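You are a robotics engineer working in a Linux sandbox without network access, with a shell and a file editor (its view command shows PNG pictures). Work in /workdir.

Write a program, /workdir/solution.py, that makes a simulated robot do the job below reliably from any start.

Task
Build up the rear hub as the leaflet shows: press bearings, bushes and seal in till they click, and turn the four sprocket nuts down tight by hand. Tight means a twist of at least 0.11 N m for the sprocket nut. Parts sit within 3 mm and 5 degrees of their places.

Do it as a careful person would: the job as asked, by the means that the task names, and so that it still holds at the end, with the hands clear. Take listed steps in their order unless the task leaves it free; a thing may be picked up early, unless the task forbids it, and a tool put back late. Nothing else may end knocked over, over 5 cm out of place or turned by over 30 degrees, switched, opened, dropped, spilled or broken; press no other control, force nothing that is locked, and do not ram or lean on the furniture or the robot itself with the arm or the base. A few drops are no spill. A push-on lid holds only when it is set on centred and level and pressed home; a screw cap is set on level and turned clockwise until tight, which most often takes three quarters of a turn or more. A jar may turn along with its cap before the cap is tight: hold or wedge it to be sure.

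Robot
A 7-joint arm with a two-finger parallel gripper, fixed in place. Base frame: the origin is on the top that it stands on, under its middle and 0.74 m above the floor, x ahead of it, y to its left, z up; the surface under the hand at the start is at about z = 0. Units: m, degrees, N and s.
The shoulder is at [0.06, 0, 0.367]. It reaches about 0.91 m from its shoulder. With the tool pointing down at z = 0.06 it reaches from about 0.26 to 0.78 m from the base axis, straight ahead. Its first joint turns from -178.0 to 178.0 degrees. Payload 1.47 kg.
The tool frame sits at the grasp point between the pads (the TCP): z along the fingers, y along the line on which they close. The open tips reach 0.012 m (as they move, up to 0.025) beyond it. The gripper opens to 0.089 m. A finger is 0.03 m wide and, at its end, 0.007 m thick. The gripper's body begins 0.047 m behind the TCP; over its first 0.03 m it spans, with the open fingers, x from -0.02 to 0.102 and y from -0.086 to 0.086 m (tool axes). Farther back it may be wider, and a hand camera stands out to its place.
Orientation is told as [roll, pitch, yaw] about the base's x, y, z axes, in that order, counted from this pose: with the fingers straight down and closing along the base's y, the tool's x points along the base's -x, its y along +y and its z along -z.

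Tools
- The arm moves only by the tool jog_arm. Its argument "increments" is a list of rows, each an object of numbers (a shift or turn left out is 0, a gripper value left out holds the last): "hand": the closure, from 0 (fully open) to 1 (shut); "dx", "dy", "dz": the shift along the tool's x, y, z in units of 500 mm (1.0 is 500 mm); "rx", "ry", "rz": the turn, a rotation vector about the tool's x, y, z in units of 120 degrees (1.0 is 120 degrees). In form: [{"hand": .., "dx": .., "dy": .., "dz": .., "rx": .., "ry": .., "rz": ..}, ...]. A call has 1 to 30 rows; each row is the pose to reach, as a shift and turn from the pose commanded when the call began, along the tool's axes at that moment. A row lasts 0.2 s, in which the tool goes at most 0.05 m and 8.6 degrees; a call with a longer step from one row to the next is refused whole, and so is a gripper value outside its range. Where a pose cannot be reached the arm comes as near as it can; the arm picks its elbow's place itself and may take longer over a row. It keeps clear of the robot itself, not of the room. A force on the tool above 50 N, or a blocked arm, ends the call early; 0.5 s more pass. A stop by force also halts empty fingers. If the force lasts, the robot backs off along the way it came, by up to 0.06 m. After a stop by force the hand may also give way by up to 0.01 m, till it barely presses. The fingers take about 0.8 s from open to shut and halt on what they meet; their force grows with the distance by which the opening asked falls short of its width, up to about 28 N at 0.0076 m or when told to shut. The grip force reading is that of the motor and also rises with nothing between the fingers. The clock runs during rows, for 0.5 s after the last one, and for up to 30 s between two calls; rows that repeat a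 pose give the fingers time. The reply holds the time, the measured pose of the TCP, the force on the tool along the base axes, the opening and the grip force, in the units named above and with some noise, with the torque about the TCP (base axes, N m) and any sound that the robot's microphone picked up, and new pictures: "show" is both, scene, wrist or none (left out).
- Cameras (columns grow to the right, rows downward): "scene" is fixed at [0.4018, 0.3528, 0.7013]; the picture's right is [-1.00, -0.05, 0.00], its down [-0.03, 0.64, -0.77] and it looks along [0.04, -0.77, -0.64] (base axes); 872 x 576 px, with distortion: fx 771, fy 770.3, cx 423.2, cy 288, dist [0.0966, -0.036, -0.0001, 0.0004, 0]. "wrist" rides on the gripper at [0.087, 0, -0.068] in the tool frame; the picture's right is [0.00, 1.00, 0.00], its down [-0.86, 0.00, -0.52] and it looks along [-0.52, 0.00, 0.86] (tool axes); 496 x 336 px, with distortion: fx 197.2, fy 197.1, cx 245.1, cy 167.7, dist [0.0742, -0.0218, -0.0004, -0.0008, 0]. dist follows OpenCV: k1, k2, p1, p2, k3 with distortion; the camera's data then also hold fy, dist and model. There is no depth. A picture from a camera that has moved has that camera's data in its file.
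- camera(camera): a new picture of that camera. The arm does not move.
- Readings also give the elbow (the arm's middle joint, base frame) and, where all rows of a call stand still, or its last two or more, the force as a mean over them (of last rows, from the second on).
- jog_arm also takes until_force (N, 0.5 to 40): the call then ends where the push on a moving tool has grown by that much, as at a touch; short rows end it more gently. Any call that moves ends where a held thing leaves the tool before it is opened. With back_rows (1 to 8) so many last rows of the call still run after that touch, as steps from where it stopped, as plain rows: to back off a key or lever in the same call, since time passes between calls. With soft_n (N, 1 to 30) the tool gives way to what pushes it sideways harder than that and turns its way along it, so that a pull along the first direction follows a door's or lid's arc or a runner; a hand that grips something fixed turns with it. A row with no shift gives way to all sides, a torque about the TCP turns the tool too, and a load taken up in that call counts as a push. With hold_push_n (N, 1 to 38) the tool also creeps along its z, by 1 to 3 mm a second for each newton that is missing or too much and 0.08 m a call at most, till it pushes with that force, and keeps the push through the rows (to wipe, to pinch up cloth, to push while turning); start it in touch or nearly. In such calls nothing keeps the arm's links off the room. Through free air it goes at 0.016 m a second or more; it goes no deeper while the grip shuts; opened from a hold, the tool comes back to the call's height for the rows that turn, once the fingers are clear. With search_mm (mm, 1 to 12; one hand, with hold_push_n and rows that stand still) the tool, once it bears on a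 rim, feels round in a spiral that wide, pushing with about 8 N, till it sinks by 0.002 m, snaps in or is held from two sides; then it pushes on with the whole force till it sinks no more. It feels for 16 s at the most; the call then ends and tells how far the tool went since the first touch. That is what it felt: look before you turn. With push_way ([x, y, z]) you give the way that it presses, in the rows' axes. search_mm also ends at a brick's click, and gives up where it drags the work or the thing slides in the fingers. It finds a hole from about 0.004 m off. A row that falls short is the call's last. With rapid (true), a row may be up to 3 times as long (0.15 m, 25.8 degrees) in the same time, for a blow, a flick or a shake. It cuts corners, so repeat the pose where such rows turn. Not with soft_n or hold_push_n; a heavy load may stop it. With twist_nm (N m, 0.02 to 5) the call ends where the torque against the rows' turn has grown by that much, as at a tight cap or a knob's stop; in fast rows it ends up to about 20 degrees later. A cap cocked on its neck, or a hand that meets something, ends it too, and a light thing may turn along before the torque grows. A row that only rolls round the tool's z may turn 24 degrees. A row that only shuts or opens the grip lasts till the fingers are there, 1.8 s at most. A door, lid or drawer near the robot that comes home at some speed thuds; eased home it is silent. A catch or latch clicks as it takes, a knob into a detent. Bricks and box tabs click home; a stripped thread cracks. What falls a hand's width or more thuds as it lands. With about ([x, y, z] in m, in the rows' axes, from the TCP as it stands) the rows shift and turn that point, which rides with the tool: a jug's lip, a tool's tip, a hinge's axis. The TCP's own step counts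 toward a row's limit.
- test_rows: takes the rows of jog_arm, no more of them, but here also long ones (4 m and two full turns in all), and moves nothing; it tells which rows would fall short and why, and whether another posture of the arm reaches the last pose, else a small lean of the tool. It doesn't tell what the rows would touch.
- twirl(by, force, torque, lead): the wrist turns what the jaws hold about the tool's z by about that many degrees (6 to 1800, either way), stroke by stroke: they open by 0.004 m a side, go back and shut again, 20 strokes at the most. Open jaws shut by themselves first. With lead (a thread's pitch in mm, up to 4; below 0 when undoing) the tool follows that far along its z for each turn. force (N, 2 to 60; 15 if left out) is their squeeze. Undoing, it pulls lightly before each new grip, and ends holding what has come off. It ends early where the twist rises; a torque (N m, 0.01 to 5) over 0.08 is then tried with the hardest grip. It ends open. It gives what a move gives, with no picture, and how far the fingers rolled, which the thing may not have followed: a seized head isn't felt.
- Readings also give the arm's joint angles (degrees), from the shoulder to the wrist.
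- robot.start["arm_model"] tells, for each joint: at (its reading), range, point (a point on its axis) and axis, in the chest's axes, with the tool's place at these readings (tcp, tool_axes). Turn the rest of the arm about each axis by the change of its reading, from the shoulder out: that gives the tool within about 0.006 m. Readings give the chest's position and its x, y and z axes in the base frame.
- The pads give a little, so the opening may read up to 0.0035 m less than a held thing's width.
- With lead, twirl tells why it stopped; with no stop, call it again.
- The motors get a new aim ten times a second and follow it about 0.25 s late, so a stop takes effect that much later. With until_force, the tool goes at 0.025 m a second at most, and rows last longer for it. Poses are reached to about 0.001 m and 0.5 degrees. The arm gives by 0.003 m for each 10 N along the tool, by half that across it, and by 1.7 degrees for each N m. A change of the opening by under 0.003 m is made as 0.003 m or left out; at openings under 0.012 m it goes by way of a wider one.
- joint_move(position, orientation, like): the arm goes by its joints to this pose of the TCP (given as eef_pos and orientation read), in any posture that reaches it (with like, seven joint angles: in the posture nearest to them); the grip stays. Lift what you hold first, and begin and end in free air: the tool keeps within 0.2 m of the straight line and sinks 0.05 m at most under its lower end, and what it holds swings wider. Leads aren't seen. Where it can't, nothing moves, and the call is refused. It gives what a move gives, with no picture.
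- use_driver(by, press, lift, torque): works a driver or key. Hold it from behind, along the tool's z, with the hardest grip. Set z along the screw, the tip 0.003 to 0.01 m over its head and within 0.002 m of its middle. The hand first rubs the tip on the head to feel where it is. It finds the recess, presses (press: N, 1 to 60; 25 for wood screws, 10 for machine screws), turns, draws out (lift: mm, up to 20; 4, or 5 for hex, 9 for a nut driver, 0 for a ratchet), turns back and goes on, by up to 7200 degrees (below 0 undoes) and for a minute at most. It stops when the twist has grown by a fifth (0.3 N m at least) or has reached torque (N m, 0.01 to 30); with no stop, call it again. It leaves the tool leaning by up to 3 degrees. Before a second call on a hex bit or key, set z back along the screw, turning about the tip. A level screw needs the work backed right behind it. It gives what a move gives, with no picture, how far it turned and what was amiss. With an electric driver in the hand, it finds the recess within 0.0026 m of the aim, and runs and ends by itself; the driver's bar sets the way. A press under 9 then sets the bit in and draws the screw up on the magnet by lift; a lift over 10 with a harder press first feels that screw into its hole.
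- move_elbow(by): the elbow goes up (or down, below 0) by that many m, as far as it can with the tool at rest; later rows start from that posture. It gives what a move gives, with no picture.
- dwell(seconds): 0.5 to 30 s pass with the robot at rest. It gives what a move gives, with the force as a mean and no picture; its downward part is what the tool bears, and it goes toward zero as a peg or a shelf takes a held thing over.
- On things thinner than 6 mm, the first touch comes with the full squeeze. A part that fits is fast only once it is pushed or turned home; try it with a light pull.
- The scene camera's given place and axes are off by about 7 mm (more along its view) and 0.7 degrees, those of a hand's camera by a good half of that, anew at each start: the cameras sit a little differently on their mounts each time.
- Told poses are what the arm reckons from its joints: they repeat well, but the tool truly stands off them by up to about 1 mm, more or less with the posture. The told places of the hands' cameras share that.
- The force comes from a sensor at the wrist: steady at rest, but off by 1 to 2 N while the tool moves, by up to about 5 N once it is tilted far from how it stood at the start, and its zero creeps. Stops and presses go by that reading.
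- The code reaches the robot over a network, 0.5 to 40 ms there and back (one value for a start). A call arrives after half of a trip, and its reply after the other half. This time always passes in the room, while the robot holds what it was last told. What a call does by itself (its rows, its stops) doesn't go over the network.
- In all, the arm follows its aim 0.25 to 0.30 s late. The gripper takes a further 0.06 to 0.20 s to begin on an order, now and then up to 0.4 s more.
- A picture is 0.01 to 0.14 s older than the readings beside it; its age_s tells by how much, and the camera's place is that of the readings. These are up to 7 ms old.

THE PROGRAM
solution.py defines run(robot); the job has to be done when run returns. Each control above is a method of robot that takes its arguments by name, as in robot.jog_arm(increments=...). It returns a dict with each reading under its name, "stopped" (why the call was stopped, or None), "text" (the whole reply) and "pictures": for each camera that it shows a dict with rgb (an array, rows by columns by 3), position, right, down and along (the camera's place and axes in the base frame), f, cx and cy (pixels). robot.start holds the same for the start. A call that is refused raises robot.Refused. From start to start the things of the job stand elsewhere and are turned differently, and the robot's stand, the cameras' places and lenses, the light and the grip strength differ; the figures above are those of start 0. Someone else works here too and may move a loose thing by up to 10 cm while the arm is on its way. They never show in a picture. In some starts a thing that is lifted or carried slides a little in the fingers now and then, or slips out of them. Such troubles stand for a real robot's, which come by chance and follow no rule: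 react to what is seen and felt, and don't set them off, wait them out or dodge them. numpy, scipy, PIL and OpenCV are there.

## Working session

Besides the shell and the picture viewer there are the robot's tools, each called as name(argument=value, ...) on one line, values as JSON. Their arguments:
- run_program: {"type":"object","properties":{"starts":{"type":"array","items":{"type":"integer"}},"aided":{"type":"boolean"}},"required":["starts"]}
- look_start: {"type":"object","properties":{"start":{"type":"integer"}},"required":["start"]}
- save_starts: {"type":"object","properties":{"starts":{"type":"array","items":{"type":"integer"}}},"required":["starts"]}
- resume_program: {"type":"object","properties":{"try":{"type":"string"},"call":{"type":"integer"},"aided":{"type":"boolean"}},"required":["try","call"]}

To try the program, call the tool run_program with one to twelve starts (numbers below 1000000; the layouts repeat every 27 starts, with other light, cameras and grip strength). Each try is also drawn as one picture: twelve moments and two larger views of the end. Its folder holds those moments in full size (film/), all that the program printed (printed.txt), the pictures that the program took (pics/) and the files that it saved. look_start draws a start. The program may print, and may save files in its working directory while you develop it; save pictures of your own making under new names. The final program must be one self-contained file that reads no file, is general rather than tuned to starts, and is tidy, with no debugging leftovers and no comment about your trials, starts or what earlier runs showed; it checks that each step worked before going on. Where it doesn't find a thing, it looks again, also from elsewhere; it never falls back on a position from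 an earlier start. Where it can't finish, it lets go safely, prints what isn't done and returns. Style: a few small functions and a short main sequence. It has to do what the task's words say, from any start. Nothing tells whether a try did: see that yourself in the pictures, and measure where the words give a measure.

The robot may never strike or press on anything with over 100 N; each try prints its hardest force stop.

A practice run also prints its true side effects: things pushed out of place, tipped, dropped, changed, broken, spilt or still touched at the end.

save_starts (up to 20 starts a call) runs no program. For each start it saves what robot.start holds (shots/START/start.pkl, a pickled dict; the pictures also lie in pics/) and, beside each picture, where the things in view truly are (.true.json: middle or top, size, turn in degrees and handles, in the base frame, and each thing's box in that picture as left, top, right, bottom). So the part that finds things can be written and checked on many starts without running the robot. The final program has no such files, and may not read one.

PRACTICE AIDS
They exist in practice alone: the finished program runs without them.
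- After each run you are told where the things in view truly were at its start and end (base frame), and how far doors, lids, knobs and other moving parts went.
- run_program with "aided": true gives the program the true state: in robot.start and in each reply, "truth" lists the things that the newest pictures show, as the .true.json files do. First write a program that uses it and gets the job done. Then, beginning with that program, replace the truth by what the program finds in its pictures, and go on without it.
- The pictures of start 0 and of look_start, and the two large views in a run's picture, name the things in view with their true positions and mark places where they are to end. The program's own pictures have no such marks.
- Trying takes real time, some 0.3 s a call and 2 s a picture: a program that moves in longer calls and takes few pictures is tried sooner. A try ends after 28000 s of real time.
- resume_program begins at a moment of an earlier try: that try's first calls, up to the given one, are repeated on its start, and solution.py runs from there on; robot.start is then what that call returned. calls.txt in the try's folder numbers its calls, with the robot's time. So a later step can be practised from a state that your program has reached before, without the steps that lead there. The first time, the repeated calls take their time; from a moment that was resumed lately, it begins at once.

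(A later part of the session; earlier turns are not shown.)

```bash
cd /workdir; ls; wc -l src/*.py
```

```text
dev
pics
runs
shots
solution.py
src
start0
tab.py
v
   52 src/00_head.py
   23 src/05_debug.py
   97 src/10_geometry.py
  191 src/20_view.py
  299 src/25_parts.py
   32 src/28_hand.py
   89 src/30_bench.py
  190 src/35_arm.py
  128 src/40_plan.py
  141 src/45_eyes.py
  394 src/50_skills.py
   52 src/60_main.py
 1688 total
```

```bash
cd /workdir; cat src/00_head.py src/05_debug.py src/10_geometry.py src/20_view.py
```

```text
"""Builds up the rear hub in the order of the leaflet.

The scene camera finds the parts board; the wrist camera, calibrated on the
hub, finds every part just before it is taken. Parts that lie, lean or stand
out of upright reach are first stood on a free spot of the board. Lengths are
in metres, angles in degrees, places in the base frame.
"""
from collections import Counter, namedtuple
from contextlib import suppress
from functools import partial
from itertools import chain, islice, product

import cv2
import numpy as np
from scipy.ndimage import map_coordinates
from scipy.optimize import least_squares, linear_sum_assignment
from scipy.spatial.transform import Rotation

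X, Y, Z = np.eye(3)
MM = 0.001

BOARD_HALF = np.array([0.3198, 0.1598])
BOARD_TOP = 0.018

# A small part is a ring: its sizes, its look, the radii of the edges on its face, and the depth of a good grip.
Kind = namedtuple('Kind', 'name radius bore height look edges hold')
TUBE = Kind('spacer tube', 0.011, 0.0087, 0.050, 'black', (0.0087, 0.011), 0.012)
ORANGE = Kind('orange bearing', 0.020, 0.0086, 0.012, 'orange', (0.0086, 0.0112, 0.0173), 0.0085)
BUSH = Kind('drive bush', 0.0123, 0.0073, 0.020, 'black', (0.0053, 0.0073, 0.0123), 0.010)
BLUE = Kind('blue bearing', 0.0235, 0.010, 0.014, 'blue', (0.010, 0.0127, 0.0203), 0.010)
SEAL = Kind('dust seal', 0.0235, 0.014, 0.008, 'brown', (0.0137, 0.0235), 0.005)
NUT = Kind('sprocket nut', 0.0092, 0.0051, 0.011, 'steel', (0.0051,), 0.0055)
COLLAR = Kind('axle collar', 0.014, 0.0086, 0.024, 'steel', (0.0086, 0.014), 0.010)
KINDS = TUBE, ORANGE, BUSH, BLUE, SEAL, NUT, COLLAR

POCKET_CIRCLE = 0.043
STUD_CIRCLE = 0.052
CARRIER_RISE = 0.061      # from the board to its place on the hub
BORE_TOP, HUB_TOP, BOSS_TOP, STUD_TOP = 0.081, 0.093, 0.120, 0.128
BUSH_TOP, CARRIER_TOP, BLUE_TOP, SPROCKET_TOP, COLLAR_TOP = 0.095, 0.109, 0.112, 0.115, 0.136
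FRONT_ROW, BACK_ROW = -0.13, 0.06
GOOD_MATCH = 0.45


class Trouble(Exception):
    """A step that cannot be finished."""


class Lost(Trouble):
    """A thing is not where it was, or has left the fingers: worth another try."""


np.set_printoptions(precision=4, suppress=True, linewidth=200)  # DEBUG
CLOCK = [None]  # DEBUG
def log(*words): print('%6.1f' % (CLOCK[0].reply['time'] if CLOCK[0] else 0), *[round(float(w), 4) if isinstance(w, float) else w for w in words], file=open('log.txt', 'a'))  # DEBUG
def brief(part): return part and '%s %s tilt %.0f to %.0f score %.2f' % (part.kind.name, part.centre, np.degrees(np.arccos(np.clip(part.axis[2], -1, 1))), bearing(part.axis), part.score)  # DEBUG
def said(reply): return ' | '.join(l.replace('stopped in row', 'stop').replace('the force on the tool changed by as much as was asked', 'force').replace('the tool went since the first touch', 'went').split('; the commanded')[0][:200] for l in reply['text'].split('\n') if not l.startswith(('joints allow', 'stops so far', 'mean force')) and l.split(':')[0] not in ('moment', 'time', 'eef_pos', 'orientation', 'width', 'finger_force', 'joint angles', 'elbow', 'chest position', 'chest axes'))  # DEBUG
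import pickle, copy  # DEBUG
QUICK, FIRST, RESUME, TRIAL, SAG = False, 0, None, None, 0.0005  # DEBUG
class Counted:  # DEBUG
    def __init__(s, r): s.r, s.n, s.start, s.Refused = r, 0, r.start, r.Refused  # DEBUG
    def __getattr__(s, name): s.n += 1; return getattr(s.r, name)  # DEBUG
def checkpoint(eyes, index, name): log('==', index, name, 'call', eyes.arm.robot.n); pickle.dump((eyes.mount, eyes.bench.board.pose, [(p.name, p.frame.pose, p.outline, p.bulk) for p in eyes.bench.pieces], [(KINDS.index(p.kind), *p[1:]) for p in eyes.bench.parts]), open('state%d.pkl' % index, 'wb'))  # DEBUG
def resumed(eyes):  # DEBUG
    if not RESUME: return False  # DEBUG
    b = eyes.bench; eyes.mount, board, pieces, parts = pickle.load(open('/workdir/runs/%s/state%d.pkl' % (RESUME, FIRST), 'rb')); b.lay_out(Frame(*board)); b.pieces = []  # DEBUG
    for name, pose, outline, bulk in pieces: p = getattr(b, name); p.frame, p.outline, p.bulk = Frame(*pose), outline, bulk; b.pieces.append(p)  # DEBUG
    b.parts = [Part(KINDS[p[0]], *p[1:]) for p in parts]; return True  # DEBUG
TRUTH = [[]]  # DEBUG
def true_near(point, name=''):  # DEBUG
    T = [t for t in TRUTH[0] if name in t['name']]  # DEBUG
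    if not T or point is None: return ''  # DEBUG
    t = min(T, key=lambda t: np.linalg.norm(np.array(t['centre']) - point)); return '[true %s off %s tilt %s yaw %s]' % (t['name'][-6:], ((point - np.array(t['centre'])) * 1e3).round(1), t['tilt'], t['yaw'])  # DEBUG
SHOTS = [0]  # DEBUG
def keep(pic, arm): SHOTS[0] += 1; pickle.dump(dict(pic, p=arm.pose.p, R=arm.pose.R, width=arm.width, time=arm.reply['time'], truth=TRUTH[0], load=arm.load), open('shots.pkl', 'ab'))  # DEBUG
# ---------------------------------------------------------------- geometry

def unit(v):
    return v / np.linalg.norm(v, axis=-1, keepdims=True)


def turn(axis, angle):
    return Rotation.from_rotvec(np.multiply(axis, angle), degrees=True).as_matrix()


def heading(angle):
    a = np.radians(angle)
    return np.stack([np.cos(a), np.sin(a), 0 * a], -1)


def bearing(v):
    return np.degrees(np.arctan2(v[1], v[0]))


def wrap(angle, period=360):
    return (angle + period / 2) % period - period / 2


def at_height(p, z):
    return np.array([p[0], p[1], z])


def gap(p, q):
    """Distance on the level."""
    return np.linalg.norm(np.asarray(p)[..., :2] - np.asarray(q)[..., :2], axis=-1)


def grid(*axes):
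    return np.stack(np.meshgrid(*axes, indexing='ij'), -1).reshape(-1, len(axes))


def steps(reach, step):
    return np.arange(-round(reach / step), round(reach / step) + 1) * step


class Frame:
    """A place on the table with a turn about the vertical."""

    def __init__(self, x, y, yaw):
        self.pose, self.origin, self.yaw = np.array([x, y, yaw]), np.array([x, y, 0.0]), yaw
        self.axes = turn(Z, yaw)

    def world(self, local):
        return np.asarray(local) @ self.axes.T + self.origin

    def local(self, world):
        return (np.asarray(world) - self.origin) @ self.axes

    def relate(self, pose):
        return Pose(self.local(pose.p), self.axes.T @ pose.R)

    def carry(self, pose):
        return Pose(self.world(pose.p), self.axes @ pose.R)


def off_board(board, points):
    """Level distance from the board's outline, below 0 over the board."""
    return (np.abs(board.local(points)[..., :2]) - BOARD_HALF).max(-1)


def floor_under(board, points):
    return np.where(off_board(board, points) < 0, BOARD_TOP, 0.0)


# An outline is an array of points on edges, with a second array a little further along them.

def circles(*specs):
    """Level circles, each given as (radius, z) or, four times round, as (radius, z, pitch radius)."""
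    rings = []
    for radius, z, *pitch in specs:
        angles = np.linspace(0, 360, int(12 + 900 * radius), endpoint=False)
        ring = radius * heading(np.stack([angles, angles + 1])) + z * Z
        rings += [ring + pitch[0] * heading(45 + 90 * i) for i in range(4)] if pitch else [ring]
    return np.concatenate(rings, 1)


def board_outline():
    corners = np.c_[BOARD_HALF * [[1, 1], [-1, 1], [-1, -1], [1, -1]], [BOARD_TOP] * 4]
    share = np.linspace(0.02, 0.98, 40)[:, None] + np.array([0, 0.002])[:, None, None]
    return np.concatenate([a + share * (b - a) for a, b in zip(corners, np.roll(corners, -1, 0))], 1)


BOARD_OUTLINE = board_outline()
HUB_OUTLINE = circles((0.0261, 0.093), (0.0212, 0.093), (0.0629, 0.0912), (0.0598, 0.0912),
                      (0.0168, 0.093, POCKET_CIRCLE), (0.0135, 0.093, POCKET_CIRCLE))
CARRIER_OUTLINE = circles((0.064, 0.047), (0.029, 0.057), (0.0239, 0.057), (0.004, 0.067, STUD_CIRCLE))
SPROCKET_OUTLINE = circles((0.0297, 0.038), (0.0053, 0.038, STUD_CIRCLE))
MOUNTED_OUTLINE = CARRIER_OUTLINE + CARRIER_RISE * Z
WHEEL_OUTLINE = circles((0.0295, SPROCKET_TOP), (0.0237, BOSS_TOP), (0.0137, BOSS_TOP),
                        (0.004, STUD_TOP, STUD_CIRCLE), (0.0053, SPROCKET_TOP, STUD_CIRCLE))


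# ---------------------------------------------------------------- pictures

def sample(image, pixels, order=1):
    """The picture's values at pixels given as column + i * row; 0 outside it."""
    return map_coordinates(image, [pixels.imag, pixels.real], order=order, prefilter=False)


class View:
    """A picture and the camera that took it."""

    def __init__(self, picture, mount=np.zeros(6)):
        self.rgb = np.asarray(picture['rgb'], np.float32)
        self.lens = np.array([[picture['f'], 0, picture['cx']],
                              [0, picture.get('fy', picture['f']), picture['cy']], [0, 0, 1]])
        self.dist = np.array(picture.get('dist', np.zeros(5)), float)
        axes = np.c_[picture['right'], picture['down'], picture['along']]
        self.told = np.array(picture['position']), Rotation.from_matrix(axes).as_matrix()
        self.remount(mount)
        self.tone = np.sqrt(self.rgb + 4)
        smooth = cv2.GaussianBlur(self.tone, (0, 0), 0.6)
        slope = np.gradient(smooth, axis=1) + 1j * np.gradient(smooth, axis=0)
        self.edges = (slope ** 2).sum(2) / ((np.abs(slope) ** 2).sum(2) + 0.35 ** 2)
        self.shown = np.ones(self.edges.shape)

    def blank(self, mask):
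        """Leaves out the pixels that the hand covers."""
        self.edges[mask] = self.shown[mask] = 0

    def remount(self, mount):
        """Corrects the told place by a shift (mm) and a turn in the camera's axes."""
        place, axes = self.told
        self.place, self.axes = place + axes @ mount[:3] * MM, axes @ turn(mount[3:], 1)

    def project(self, points):
        p = (points - self.place) @ self.axes
        ray = (p[..., 0] + 1j * p[..., 1]) / np.maximum(p[..., 2], 0.01)
        square = np.minimum(ray.real ** 2 + ray.imag ** 2, 3)
        ray = ray * (1 + square * (self.dist[0] + square * self.dist[1]))
        (fx, _, cx), (_, fy, cy) = self.lens[:2]
        return cx + fx * ray.real + 1j * (cy + fy * ray.imag)

    def colours(self, points):
        pixels = self.project(points)
        return np.stack([sample(self.rgb[..., c], pixels) for c in range(3)], -1)

    def edge_match(self, pixels, along):
        """How well the picture's edges run through these pixels in these directions, -1 to 1."""
        return -(sample(self.edges, pixels) * np.conj(along) / (along + 1e-9)).real

    def nearest_edges(self, outline, reach):
        """The strongest edge within reach (pixels) of each point: its pixel, the normal, and if found."""
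        pixels, ahead = self.project(outline)
        normal = 1j * (ahead - pixels) / np.abs(ahead - pixels + 1e-9)
        offsets = steps(reach + 0.75, 0.25)
        across = pixels[:, None] + normal[:, None] * offsets
        profile = np.stack([sample(self.tone[..., c], across, 3) for c in range(3)], -1)
        contrast = np.linalg.norm(profile[:, 4:] - profile[:, :-4], axis=2)
        peak = contrast.argmax(1)
        inner = np.clip(peak, 1, contrast.shape[1] - 2)
        a, b, c = (contrast[np.arange(len(peak)), inner + i] for i in (-1, 0, 1))
        shift = offsets[inner + 2] + 0.125 * (a - c) / (a - 2 * b + c - 1e-9)
        clear = sample(self.shown, across).min(1) > 0.99
        return pixels + shift * normal, normal, (peak == inner) & (b > 0.25) & clear


def outline_match(views, outline, poses):
    """The mean edge match of an outline for each pose (x, y, yaw)."""
    scores = np.zeros(len(poses))
    for yaw in np.unique(poses[:, 2]):
        chosen = np.flatnonzero(poses[:, 2] == yaw)
        for batch in np.array_split(chosen, len(chosen) // 1000 + 1):
            points = (outline @ turn(Z, yaw).T)[:, None] + (poses[batch] * [1, 1, 0])[:, None]
            for view in views:
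                pixels, ahead = view.project(points)
                scores[batch] += view.edge_match(pixels, ahead - pixels).mean(1) / len(views)
    return scores


def edge_errors(views, outline, frames, reach):
    """Finds the edges near each view's own frame; gives their misfit as a function of a common pose."""
    seen = [view.nearest_edges(frame.world(outline), reach) for view, frame in zip(views, frames)]

    def errors(pose):
        points = Frame(*pose).world(outline[0])
        return np.concatenate([((view.project(points) - edge) * np.conj(normal)).real[found]
                               for view, (edge, normal, found) in zip(views, seen)])
    return errors


def best_fit(errors, first, scale):
    """Robust least squares, held lightly to the first guess."""
    x = np.zeros(len(first))
    for loss in ('soft_l1', 'cauchy'):
        x = least_squares(lambda x: np.r_[errors(first + x * scale), 0.02 * x], x,
                          loss=loss, f_scale=0.4, ftol=1e-5).x
    return first + x * scale


def snap(views, outline, frame):
    for reach in (2.5, 1.5, 1.2):
        frame = Frame(*best_fit(edge_errors(views, outline, [frame] * len(views), reach), frame.pose, [MM, MM, 1]))
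    return frame


def find_outline(views, outline, centre, reach, yaws=steps(45, 5)[1:]):
    """Searches round a centre for a thing with fourfold symmetry; gives the match and its frame."""
    spots = grid(steps(reach, 0.002), steps(reach, 0.002), [0]) + at_height(centre, 0)
    round_middle = np.abs(gap(outline[0], Z) - gap(outline[1], Z)) < 1e-9
    spots = spots[np.argsort(-outline_match(views, outline[:, round_middle][:, ::2], spots))[:40]]
    poses = np.concatenate([spots + [0, 0, yaw] for yaw in yaws])
    frame = snap(views, outline, Frame(*poses[outline_match(views, outline, poses).argmax()]))
    seen = np.mean([sample(view.shown, view.project(frame.world(outline[0]))) for view in views])
    return outline_match(views, outline, frame.pose[None])[0] / max(seen, 0.5), frame


def find_hub_roughly(view, centre):
    """Finds the hub before the camera is calibrated; gives the match, its frame and a first mount."""
    trials = []
    for shift in steps(15, 5):
        mount = np.r_[Z * shift, 0, 0, 0]
        view.remount(mount)
        trials.append((*find_outline([view], HUB_OUTLINE, centre, 0.11), mount))
    return max(trials, key=lambda trial: trial[0])


def fit_board(views, board):
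    """Refines the board's frame by its edges in the wrist camera's views."""
    for reach_x, reach_y, step in ((0, 0.04, 0.002), (0.08, 0.002, 0.002), (0.004, 0.004, 0.001)):
        spots = board.world(grid(steps(reach_x, step), steps(reach_y, step), [0]))
        yaws = board.yaw + (steps(3, 0.5) if reach_y > 0.01 else steps(0.25, 0.25))
        poses = np.concatenate([spots + [0, 0, yaw] for yaw in yaws])
        board = Frame(*poses[outline_match(views, BOARD_OUTLINE, poses).argmax()])
    return snap(views, BOARD_OUTLINE, board)


def calibrate(hub_views, board_views, hub, board, mount):
    """Fits the hub's and the board's frames and the wrist camera's mount to all views at once."""
    views = hub_views + board_views

    def errors(x):
        for view in views:
            view.remount(x[6:])
        return np.concatenate([term(pose) for term, pose in zip(terms, (x[:3], x[3:6]))])

    for view in views:
        view.remount(mount)
    hubs = [find_outline([view], HUB_OUTLINE, hub.origin, 0.016, hub.yaw + steps(3, 3))[1] for view in hub_views]
    for stage, reach in enumerate((2, 1.5, 4, 3, 2, 1.2)):
        terms = [edge_errors(hub_views, HUB_OUTLINE, hubs, min(reach, 2))]
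        if stage >= 2:
            board = fit_board(views, board) if stage == 2 else board
            terms.append(edge_errors(views, BOARD_OUTLINE, [board] * len(views), reach))
        x = best_fit(errors, np.r_[hub.pose, board.pose, mount], [MM, MM, 1] * 2 + [1] * 6)
        errors(x)
        hub, board, mount = Frame(*x[:3]), Frame(*x[3:6]), x[6:]
        hubs = [hub] * len(hub_views)
    return hub, board, mount


def tint(rgb):
    """Redness and blueness, which do not change with the amount of light."""
    return np.log((rgb[..., ::2] + 4) / (rgb[..., 1:2] + 4))


def find_board(view):
    """The board in the scene picture, with x toward the carrier and y toward the leaflet."""
    tints = tint(view.rgb).reshape(-1, 2)
    table = np.median(tints[tints[:, 0] < np.percentile(tints[:, 0], 5) + 0.08], 0)

    def wood_and_table(points):
        red, blue = np.moveaxis(tint(view.colours(points)) - table, -1, 0)
        return (red > 0.2) & (np.abs(red - blue - 0.41) < 0.12), np.hypot(red, blue) < 0.12

    cell, axis = 0.005, steps(1.1, 0.005)
    spots = grid(axis, axis, [BOARD_TOP]).reshape(len(axis), len(axis), 3)
    masks = np.float32(wood_and_table(spots))
    size = tuple(int(n) for n in 2 * BOARD_HALF[::-1] // cell // 2 * 2 + 1)
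    fits = []
    for yaw in range(0, 180, 2):
        spin = cv2.getRotationMatrix2D((len(axis) // 2,) * 2, -yaw, 1)
        wood, green = (cv2.warpAffine(mask, spin, mask.shape) for mask in masks)
        score = cv2.blur(wood - green, size) * (cv2.blur(green, (size[0] + 12, size[1] + 12))
                                                - cv2.blur(green, size)).clip(0)
        best = np.unravel_index(score.argmax(), score.shape)
        fits.append((score.max(), *(turn(Z, yaw) @ spots[best])[:2], yaw))
    score, x, y, yaw = max(fits)
    back_row = grid(steps(0.28, 0.01), steps(0.04, 0.01) + 0.06, [0.05])
    either_way = Frame(x, y, yaw), Frame(x, y, yaw + 180)
    return min(either_way, key=lambda b: wood_and_table(b.world(back_row))[0].mean()) if score > 0.04 else None
```

```bash
cd /workdir; cat src/25_parts.py src/28_hand.py src/30_bench.py
```

```text
# ---------------------------------------------------------------- finding the small parts

Part = namedtuple('Part', 'kind centre axis score')    # the axis points to the part's top

# Tints of the coloured parts, taken relative to the board's wood.
WOOD_TINT = np.array([0.11, -0.22])
TINTS = {'grey': (-0.1, 0.19), 'orange': (0.49, -0.24), 'blue': (-0.58, 0.71), 'brown': (0.55, 0.02)}
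TABLE_TINT = np.array([-0.31, 0.07])


def stands(part):
    return abs(part.axis[2]) > 0.999


def with_top(part, way):
    """The part, taking the end that points more this way as its top."""
    return part._replace(axis=part.axis * np.copysign(1, part.axis @ way))


def tumbled_top(board, part):
    """Where a part's top points, by how far it has tumbled on after falling off the board."""
    spot = board.local(part.centre)
    beyond = spot - np.clip(spot, [*-BOARD_HALF, -1], [*BOARD_HALF, 1])
    lengths = beyond / (part.kind.radius + part.kind.height / 2)
    return Z * np.sign(1.3 + lengths[1]) + board.axes @ unit(beyond + 1e-9) * np.sign(1.8 - np.linalg.norm(lengths))


def is_alike(part, other):
    return np.linalg.norm(part.centre - other.centre) < 0.004 and abs(part.axis @ other.axis) > 0.98


def ramp(value, low, high):
    return np.clip((value - low) / (high - low), 0, 1)


def blur(image, sigma):
    return cv2.GaussianBlur(np.float32(image), (0, 0), sigma)


def grown(mask, pixels):
    return cv2.dilate(np.uint8(mask), np.ones((2 * pixels + 1,) * 2, np.uint8)) > 0


def hull_mask(view, points):
    """The pixels that the convex hull of these points covers."""
    mask = np.zeros(view.rgb.shape[:2], np.uint8)
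    points = points[(points - view.place) @ view.axes[:, 2] > 0.02]
    if len(points) > 2:
        pixels = view.project(points)
        cv2.fillConvexPoly(mask, cv2.convexHull(np.int32(np.c_[pixels.real, pixels.imag].round())), 1)
    return mask > 0


def covered(view, shapes, margin=2):
    return grown(np.any([hull_mask(view, points) for points in shapes], 0), margin)


def ground_points(view, z):
    """Where each pixel's ray meets the level z."""
    rows, columns = view.rgb.shape[:2]
    pixels = grid(np.arange(rows), np.arange(columns))[:, None, ::-1].astype(np.float32)
    rays = np.c_[cv2.undistortPoints(pixels, view.lens, view.dist)[:, 0], np.ones(len(pixels))] @ view.axes.T
    return (view.place + rays * (view.place[2] - z) / np.maximum(-rays[:, 2:], 0.05)).reshape(rows, columns, 3)


def on_bench(board, spots, sure):
    """Which spots lie within the hull of those that surely show the board or the table."""
    cells = np.int32(board.local(spots)[..., :2] / MM + 600).clip(0, 1199)
    plan = np.zeros((1200, 1200), np.uint8)
    if sure.any():
        cv2.fillConvexPoly(plan, cv2.convexHull(cells[sure]), 1)
    return plan[cells[..., 1], cells[..., 0]] > 0


def usual_light(light, mask):
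    """The brightness of the masked surface round each pixel."""
    overall = np.median(light[mask]) if mask.any() else 130
    return (cv2.blur(light * mask, (61, 61)) + 0.02 * overall) / (cv2.blur(np.float32(mask), (61, 61)) + 0.02)


def look_maps(view, board, hidden):
    """For each look of part, how much each pixel speaks for it (1) or against it (-1)."""
    low = ground_points(view, 0)
    top = off_board(board, ground_points(view, BOARD_TOP)) < 0
    wooden = top | (off_board(board, low) < 0)
    rgb = blur(view.rgb, 0.6)
    tints, light = tint(rgb), rgb.mean(2)
    tints -= np.median(tints[top & ~hidden], 0) if (top & ~hidden).sum() > 500 else WOOD_TINT
    green = (np.linalg.norm(tints - TABLE_TINT, axis=2) < 0.08) & ~hidden & (off_board(board, low) < 0.2)
    bench = ~grown(~on_bench(board, low, ~grown(~green, 1) | wooden), 1)

    near_wood = blur(wooden, 2)
    greenness = np.clip(tints @ TABLE_TINT / (TABLE_TINT @ TABLE_TINT),
                        ramp(near_wood, 0.4, 0), ramp(near_wood, 1, 0.6))
    oddness = np.linalg.norm(tints - greenness[..., None] * TABLE_TINT, axis=2)
    plain = (oddness < 0.05) & bench & ~hidden
    to_wood = light / usual_light(light, plain & top)
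    to_ground = np.where(wooden, to_wood, light / usual_light(light, plain & ~wooden))
    odd = ramp(oddness, 0.04, 0.12)
    away = {look: np.linalg.norm(tints - tone, axis=2) for look, tone in TINTS.items()}
    nearest = np.min(list(away.values()), 0)
    like = {look: ramp(d, 0.4, 0.25) * ramp(d - nearest, 0.08, 0) for look, d in away.items()}
    grey = odd * like.pop('grey')
    shaded = np.where(top, 0.42, 0.25) * ramp(to_ground, 0.85, 0.6)
    maps = {look: np.maximum(share, 0.5 * grey) for look, share in like.items()}
    maps['steel'] = np.maximum(grey, shaded) * (0.75 + 0.25 * ramp(to_wood, 0.3, 0.45))
    maps['black'] = np.maximum(np.maximum(grey, shaded), top * ramp(to_wood, 0.55, 0.35)) * ramp(to_wood, 0.8, 0.5)
    maps = {look: np.float32((2 * share - 1) * bench) for look, share in maps.items()}
    maps['black'] += ~bench * (0.3 - 1.3 * ramp(to_wood, 0.45, 0.75))
    return maps


def rims(kind, centres, axes, eye):
    """As seen from the eye: the outline of a ring at each of these poses, and its near face's two edges."""
    to_eye = eye - centres
    height = (to_eye * axes).sum(1, keepdims=True)
    side = to_eye - height * axes + 1e-9
    up, front = np.where(height < 0, -axes, axes), unit(side)
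    half = np.arccos(np.minimum(kind.radius / np.linalg.norm(side, axis=1, keepdims=True), 1))
    face_shows = np.abs(height) > kind.height / 2

    def arc(start, end, count, radius, level):
        angles = (start + (end - start) * np.linspace(0, 1, count))[..., None]
        return ((centres + level * kind.height * up)[:, None]
                + radius * (np.cos(angles) * front[:, None] + np.sin(angles) * np.cross(up, front)[:, None]))

    far = arc(-half, half, 11, kind.radius, -0.5)
    near = arc(half, np.where(face_shows, 2 * np.pi - half, -half), 15, kind.radius, 0.5)
    share = np.linspace(0.2, 1, 5)[:, None]
    outline = np.concatenate([far, far[:, -1:] + share[:-1] * (near[:, :1] - far[:, -1:]),
                              near, near[:, -1:] + share * (far[:, :1] - near[:, -1:])], 1)
    return outline, arc(-half, half, 9, kind.radius, 0.5), arc(0 * half, 2 * np.pi, 15, kind.bore, 0.5), face_shows[:, 0]


def clipped_by_board(board, points, eye):
    """Moves the points that the board hides to its edge; also tells which those are."""
    through = board.local(eye + (points - eye) * (eye[2] - BOARD_TOP) / (eye[2] - points[..., 2:]))
    beyond = np.abs(through[..., :2]) - BOARD_HALF
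    hidden = (points[..., 2] < BOARD_TOP - MM) & (beyond.max(-1) < 0)
    through[..., :2] -= np.sign(through[..., :2]) * beyond * (beyond == beyond.max(-1, keepdims=True))
    return np.where(hidden[..., None], board.world(through), points), hidden


class Evidence:
    """What one wrist picture tells of small parts."""

    def __init__(self, view, board, hidden):
        self.view, self.board = view, board
        self.maps, self.known = look_maps(view, board, hidden), np.ones(hidden.shape, np.float32)
        self.forget(hidden)

    def forget(self, mask):
        """Takes pixels that something else explains out of the account."""
        self.known[mask] = 0
        self.maps = {look: image * self.known for look, image in self.maps.items()}
        self.sums = {look: image.cumsum(1) - image / 2 for look, image in self.maps.items()}

    def within(self, look, loops):
        """The sum of a look's map within each closed loop of pixels, by Green's theorem."""
        last = self.known.shape[1] - 1
        middle, rise = (loops[:, 1:] + loops[:, :-1]) / 2, np.diff(loops.imag)
        rim, axis = (sample(self.sums[look], np.clip(column, 0, last) + 1j * middle.imag)
                     for column in (middle.real, middle.real.mean(1, keepdims=True)))
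        return ((rim - axis) * rise).sum(1) * np.sign((middle.real * rise).sum(1))

    def along(self, lines, weight=1):
        """The length of each line of pixels that runs on edges."""
        middle, step = (lines[:, 1:] + lines[:, :-1]) / 2, np.diff(lines)
        return (self.view.edge_match(middle, step) * np.abs(step) * sample(self.known, middle) * weight).sum(1)

    def support(self, kind, centres, axes):
        """How much of the picture (square mm) a part at each of these poses explains."""
        view = self.view
        outline, face, bore, face_shows = rims(kind, centres, axes, view.place)
        outline, hidden = clipped_by_board(self.board, outline, view.place)
        outline, face, bore = view.project(outline), view.project(face), view.project(bore)
        pixel = np.maximum((centres - view.place) @ view.axes[:, 2], 0.05) / view.lens[0, 0] / MM
        area = self.within(kind.look, outline) - face_shows * np.minimum(self.within(kind.look, bore), 0)
        length = self.along(outline, ~hidden[:, 1:]) + face_shows * (self.along(face) + 1.5 * self.along(bore))
        return area * pixel ** 2 + 2 * length * pixel

    def outline(self, part):
        return rims(part.kind, part.centre[None], part.axis[None], self.view.place)[0][0]

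    def surroundings(self, part):
        """How much the pixels just outside a part look like it, -1 to 1."""
        outline = self.outline(part)
        return sample(self.maps[part.kind.look], self.view.project(outline + 0.005 * unit(outline - part.centre))).mean()

    def sight(self, centres):
        """How well this picture shows these spots, 0 to 1."""
        pixels = self.view.project(centres[:, None] + 0.012 * heading(np.arange(0, 360, 45)))
        return sample(self.known, pixels).mean(1) * ramp(np.linalg.norm(centres - self.view.place, axis=1), 0.45, 0.15)


def resting(kind, poses):
    """Centres and axes of a part at rest; a pose is x, y, the floor's z, and the bearing and tilt of its axis."""
    tilt = np.radians(poses[:, 4:])
    axes = np.sin(tilt) * heading(poses[:, 3]) + np.cos(tilt) * Z
    return poses[:, :3] + Z * (kind.radius * np.abs(np.sin(tilt)) + kind.height / 2 * np.abs(np.cos(tilt))), axes


def pose_scores(evidence, weights, kind, poses):
    """The pictures' support for each pose, less what speaks against the part resting so."""
    board = evidence[0].board
    centres, axes = resting(kind, poses)
    support = sum(w * e.support(kind, centres, axes) for e, w in zip(evidence, weights))
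    level = heading(poses[:, 3] + 90)
    ring = heading(np.arange(0, 360, 15)) * kind.radius
    ring = ring[:, :1] * level[:, None] + ring[:, 1:2] * np.cross(axes, level)[:, None]
    body = np.concatenate([(centres + share * kind.height * axes)[:, None] + ring for share in (-0.5, 0, 0.5)], 1)
    clear = np.maximum(off_board(board, body), body[..., 2] - BOARD_TOP).min(1) / MM
    overhang = (poses[:, 2] > 0) * off_board(board, centres) / MM
    leaning = poses[:, 4] % 90 != 0
    wrong = np.maximum([-clear - 1, overhang - 1, leaning * (clear - 2)], 0)
    return support - 15 * (wrong ** 2).sum(0) - 40 * leaning


def climb(score, pose, stride):
    """Pattern search for the best pose near this one."""
    moves = grid(*[[0, -1, 1] if s else [0] for s in stride]) * stride
    for _ in range(30):
        scores = score(pose + moves)
        pose = pose + moves[scores.argmax()]
        if scores.argmax() == 0:
            moves = moves / 2
            if moves[:, 0].max() < 0.2 * MM:
                break
    return scores.max(), pose


def postures(board, spot):
    """The ways a part may rest near a spot: floor, bearings, tilt, and the search's strides in these two."""
    edge = off_board(board, spot)
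    floors = [z for z, there in ((0, edge > -0.025), (BOARD_TOP, edge < 0.025)) if there]
    ways = [(z, [0], 0, [0, 0]) for z in floors] + [(z, range(0, 180, 20), 90, [10, 0]) for z in floors]
    return ways + [(0, range(0, 360, 45), 37, [14, 8])] * int(abs(edge - 0.01) < 0.035)


def fit_part(evidence, kinds, spot):
    """The kind and pose that best explain what the pictures show round a spot; None if nothing does."""
    sights = np.array([e.sight(spot[None])[0] for e in evidence])
    best = [i for i in np.argsort(-sights)[:4] if sights[i] > 0.15 * sights.max()]
    if not best:
        return None
    evidence, weights = [evidence[i] for i in best], sights[best] / sights[best].sum()
    ray = spot - evidence[0].view.place
    seeds = []
    for kind, (floor, bearings, tilt, stride) in product(kinds, postures(evidence[0].board, spot)):
        height = resting(kind, np.array([[0, 0, floor, 0, tilt]]))[0][0, 2]
        x, y, _ = spot + ray * (height - spot[2]) / ray[2]
        shifts = steps(0.8, 0.27) * max(kind.radius, kind.height / 2)
        poses = grid(x + shifts, y + shifts, [floor], bearings, [tilt])
        score = partial(pose_scores, evidence, weights, kind)
        scores = score(poses)
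        seeds.append((scores.max(), kind, score, poses[scores.argmax()], [2 * MM, 2 * MM, 0, *stride]))
    fits = [(*climb(*seed[2:]), seed[1]) for seed in sorted(seeds, key=lambda seed: -seed[0])[:5]]
    score, pose, kind = max(fits, key=lambda fit: fit[0])
    centres, axes = resting(kind, pose[None])
    part = Part(kind, centres[0], axes[0], score / (4 * kind.radius ** 2 / MM ** 2))
    alone = sum(w * e.surroundings(part) for e, w in zip(evidence, weights)) < 0.1
    return part if alone and part.score > 0.24 else None


def centred(part, view):
    """A standing part with its centre set by the edges on its top face."""
    top = part.centre[2] + part.kind.height / 2
    spots = grid(steps(0.002, 0.0002), steps(0.002, 0.0002), [0]) + at_height(part.centre, 0)
    match = outline_match([view], circles(*[(radius, top) for radius in part.kind.edges]), spots)
    return part._replace(centre=at_height(spots[match.argmax()], part.centre[2])) if match.max() > 0.4 else part


def likely_spots(evidence, look, spots):
    """The spots where the pictures agree on a blob of this look, the clearest first."""
    sights = np.array([e.sight(spots) for e in evidence])
    blobs = np.array([sample(blur(np.maximum(e.maps[look], 0), 3.5), e.view.project(spots)) for e in evidence])
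    strength = (blobs * sights).sum(0) / (sights.sum(0) + 0.1)
    peaks = []
    while strength.max() > 0.13 and len(peaks) < 25:
        peaks.append(spots[strength.argmax()])
        strength[gap(spots, peaks[-1]) < 0.016] = 0
    return peaks


def find_parts(evidence, spots):
    """All small parts that the pictures show among these spots."""
    spots = spots + np.outer(floor_under(evidence[0].board, spots) + 0.011, Z)
    parts = []
    for looks in (['blue'], ['orange'], ['brown'], ['black', 'steel']):
        for spot in likely_spots(evidence, looks[-1], spots):
            if all(gap(spot, part.centre) > part.kind.radius + 0.005 for part in parts):
                part = fit_part(evidence, [kind for kind in KINDS if kind.look in looks], spot)
                if part:
                    parts.append(part)
                    for e in evidence:
                        e.forget(covered(e.view, [e.outline(part)], 1))
    return parts


# ---------------------------------------------------------------- the hand's shape

OPEN = 0.0888
CAMERA = np.array([0.087, 0, -0.068])
SIGHT = np.array([-0.517, 0, 0.856])


def tip_reach(width):
    """How far the fingertips stand out beyond the TCP at this opening."""
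    return np.sqrt(0.055 ** 2 - (width / 2 - 0.0089) ** 2) - 0.030


def finger_shape(width):
    """Points on the two fingers and their links, in the tool's frame."""
    points = [(x * half, width / 2 + y * thick, tip_reach(width) - back)
              for back, half, thick in ((0, 0.015, 0.007), (0.008, 0.015, 0.007), (0.016, 0.015, 0.008),
                                        (0.026, 0.015, 0.010), (0.036, 0.016, 0.018), (0.046, 0.017, 0.029),
                                        (0.055, 0.017, 0.042), (0.07, 0.017, 0.042))
              for x in (-1, -0.5, 0, 0.5, 1) for y in (0, 0.5, 1)]
    return np.array([points, np.multiply(points, [1, -1, 1])])


def block(half_x, half_y, backs, x=0.0):
    return grid(x + np.linspace(-half_x, half_x, 4), np.linspace(-half_y, half_y, 5), -np.array(backs))


BODY_SHAPE = np.concatenate([block(0.02, 0.038, [0.047]), block(0.03, 0.045, [0.077, 0.1]),
                             block(0.038, 0.045, [0.125, 0.15, 0.18, 0.21]), block(0.045, 0.05, [0.24, 0.28, 0.31]),
                             block(0.016, 0.016, [0.057, 0.097], x=0.088),
                             block(0.011, 0.018, [0.085, 0.106, 0.128], x=-0.049)])


# ---------------------------------------------------------------- what stands where

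Drum = namedtuple('Drum', 'centre axis radius height')

STAND_LOW, STAND_HIGH = np.array([-0.14, -0.12, 0.06]), np.array([0.14, 0.22, 0.10])
SHOULDER = np.array([0.06, 0, 0])


def drum(centre, radius, low, high):
    return Drum(at_height(centre, (low + high) / 2), Z, radius, high - low)


def drum_of(part):
    return Drum(part.centre, part.axis, part.kind.radius, part.kind.height)


def drum_points(d):
    """Points on a drum's two rims."""
    across = unit(np.cross(d.axis, [0.6, 0.8, 0.1]))
    ring = d.radius * heading(np.arange(0, 360, 12))[:, :2] @ [across, np.cross(d.axis, across)]
    return np.concatenate([d.centre + end * d.height * d.axis + ring for end in (-0.5, 0.5)])


def outward(point):
    """The bearing of a point from the arm's first joint."""
    return bearing(point - SHOULDER)


PEDESTAL, COLUMN = drum(0 * Z, 0.115, 0, 0.06), drum(SHOULDER, 0.075, 0.1, 0.38)


class Piece:
    """A large thing on the board: its frame, its edges, and its bulk as (radius, top) of stacked drums."""

    def __init__(self, name, board, usual_spot, outline, bulk):
        self.name, self.outline, self.bulk = name, outline, bulk
        self.frame = Frame(*board.world([*usual_spot, 0])[:2], board.yaw)

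    @property
    def top(self):
        return at_height(self.frame.origin, self.outline[0, :, 2].max())

    def drums(self):
        return [drum(self.frame.origin, radius, BOARD_TOP, top) for radius, top in self.bulk]


class Bench:
    """The board, the hub and the loose parts, as last seen."""

    def __init__(self, board):
        self.lay_out(board)

    def lay_out(self, board):
        """Takes the large things to be at their usual spots on this board, until they are seen."""
        self.board, self.parts = board, []
        self.hub = Piece('hub', board, [0, 0.07], HUB_OUTLINE, [(0.079, 0.074), (0.064, 0.096)])
        self.carrier = Piece('carrier', board, [0.22, 0.075], CARRIER_OUTLINE, [(0.065, 0.048), (0.057, 0.068)])
        self.sprocket = Piece('sprocket', board, [-0.215, 0.05], SPROCKET_OUTLINE, [(0.077, 0.039)])
        self.battens = Piece('battens', board, [-0.215, 0.05], None, [(0.082, 0.030)])
        self.pieces = [self.hub, self.carrier, self.sprocket, self.battens]

    def drums(self, but=None):
        return ([d for piece in self.pieces if piece is not but for d in piece.drums()]
                + [drum_of(part) for part in self.parts if part is not but] + [PEDESTAL, COLUMN])

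    def forget(self, thing):
        self.parts = [part for part in self.parts if part is not thing]
        self.pieces = [piece for piece in self.pieces if piece is not thing]

    def clearance(self, points, but=None):
        """The distance from each point to the nearest thing, leaving one out."""
        centres, axes, radii, heights = (np.array(column) for column in zip(*self.drums(but)))
        offsets = points[:, None] - centres
        along = np.einsum('pdi,di->pd', offsets, axes)
        across = np.sqrt(np.maximum(np.einsum('pdi,pdi->pd', offsets, offsets) - along ** 2, 0))
        u, v, z = self.board.local(points).T
        return np.min([np.maximum(across - radii, np.abs(along) - heights / 2).min(1), z + MM,
                       np.maximum(off_board(self.board, points), z + MM - BOARD_TOP),
                       np.maximum(STAND_LOW - points, points - STAND_HIGH).max(1),
                       np.max([0.87 * (0.175 + 0.55 * z - v), z - 0.3, np.abs(u) - 0.27], 0)], 0)

    def free_spots(self):
        """Spots on the board within easy reach, the roomiest first."""
        spots = self.board.world(grid(steps(0.27, 0.015), steps(0.045, 0.015) - 0.06, [BOARD_TOP]))
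        room = np.min([gap(spots, d.centre) - d.radius - 0.5 * d.height for d in self.drums()], 0)
        return spots[np.argsort(np.maximum(np.abs(gap(spots, SHOULDER) - 0.48), 0.1) - np.minimum(room, 0.05)
                                + 0.1 * np.abs(self.board.local(spots)[:, 1] + 0.07))]
```

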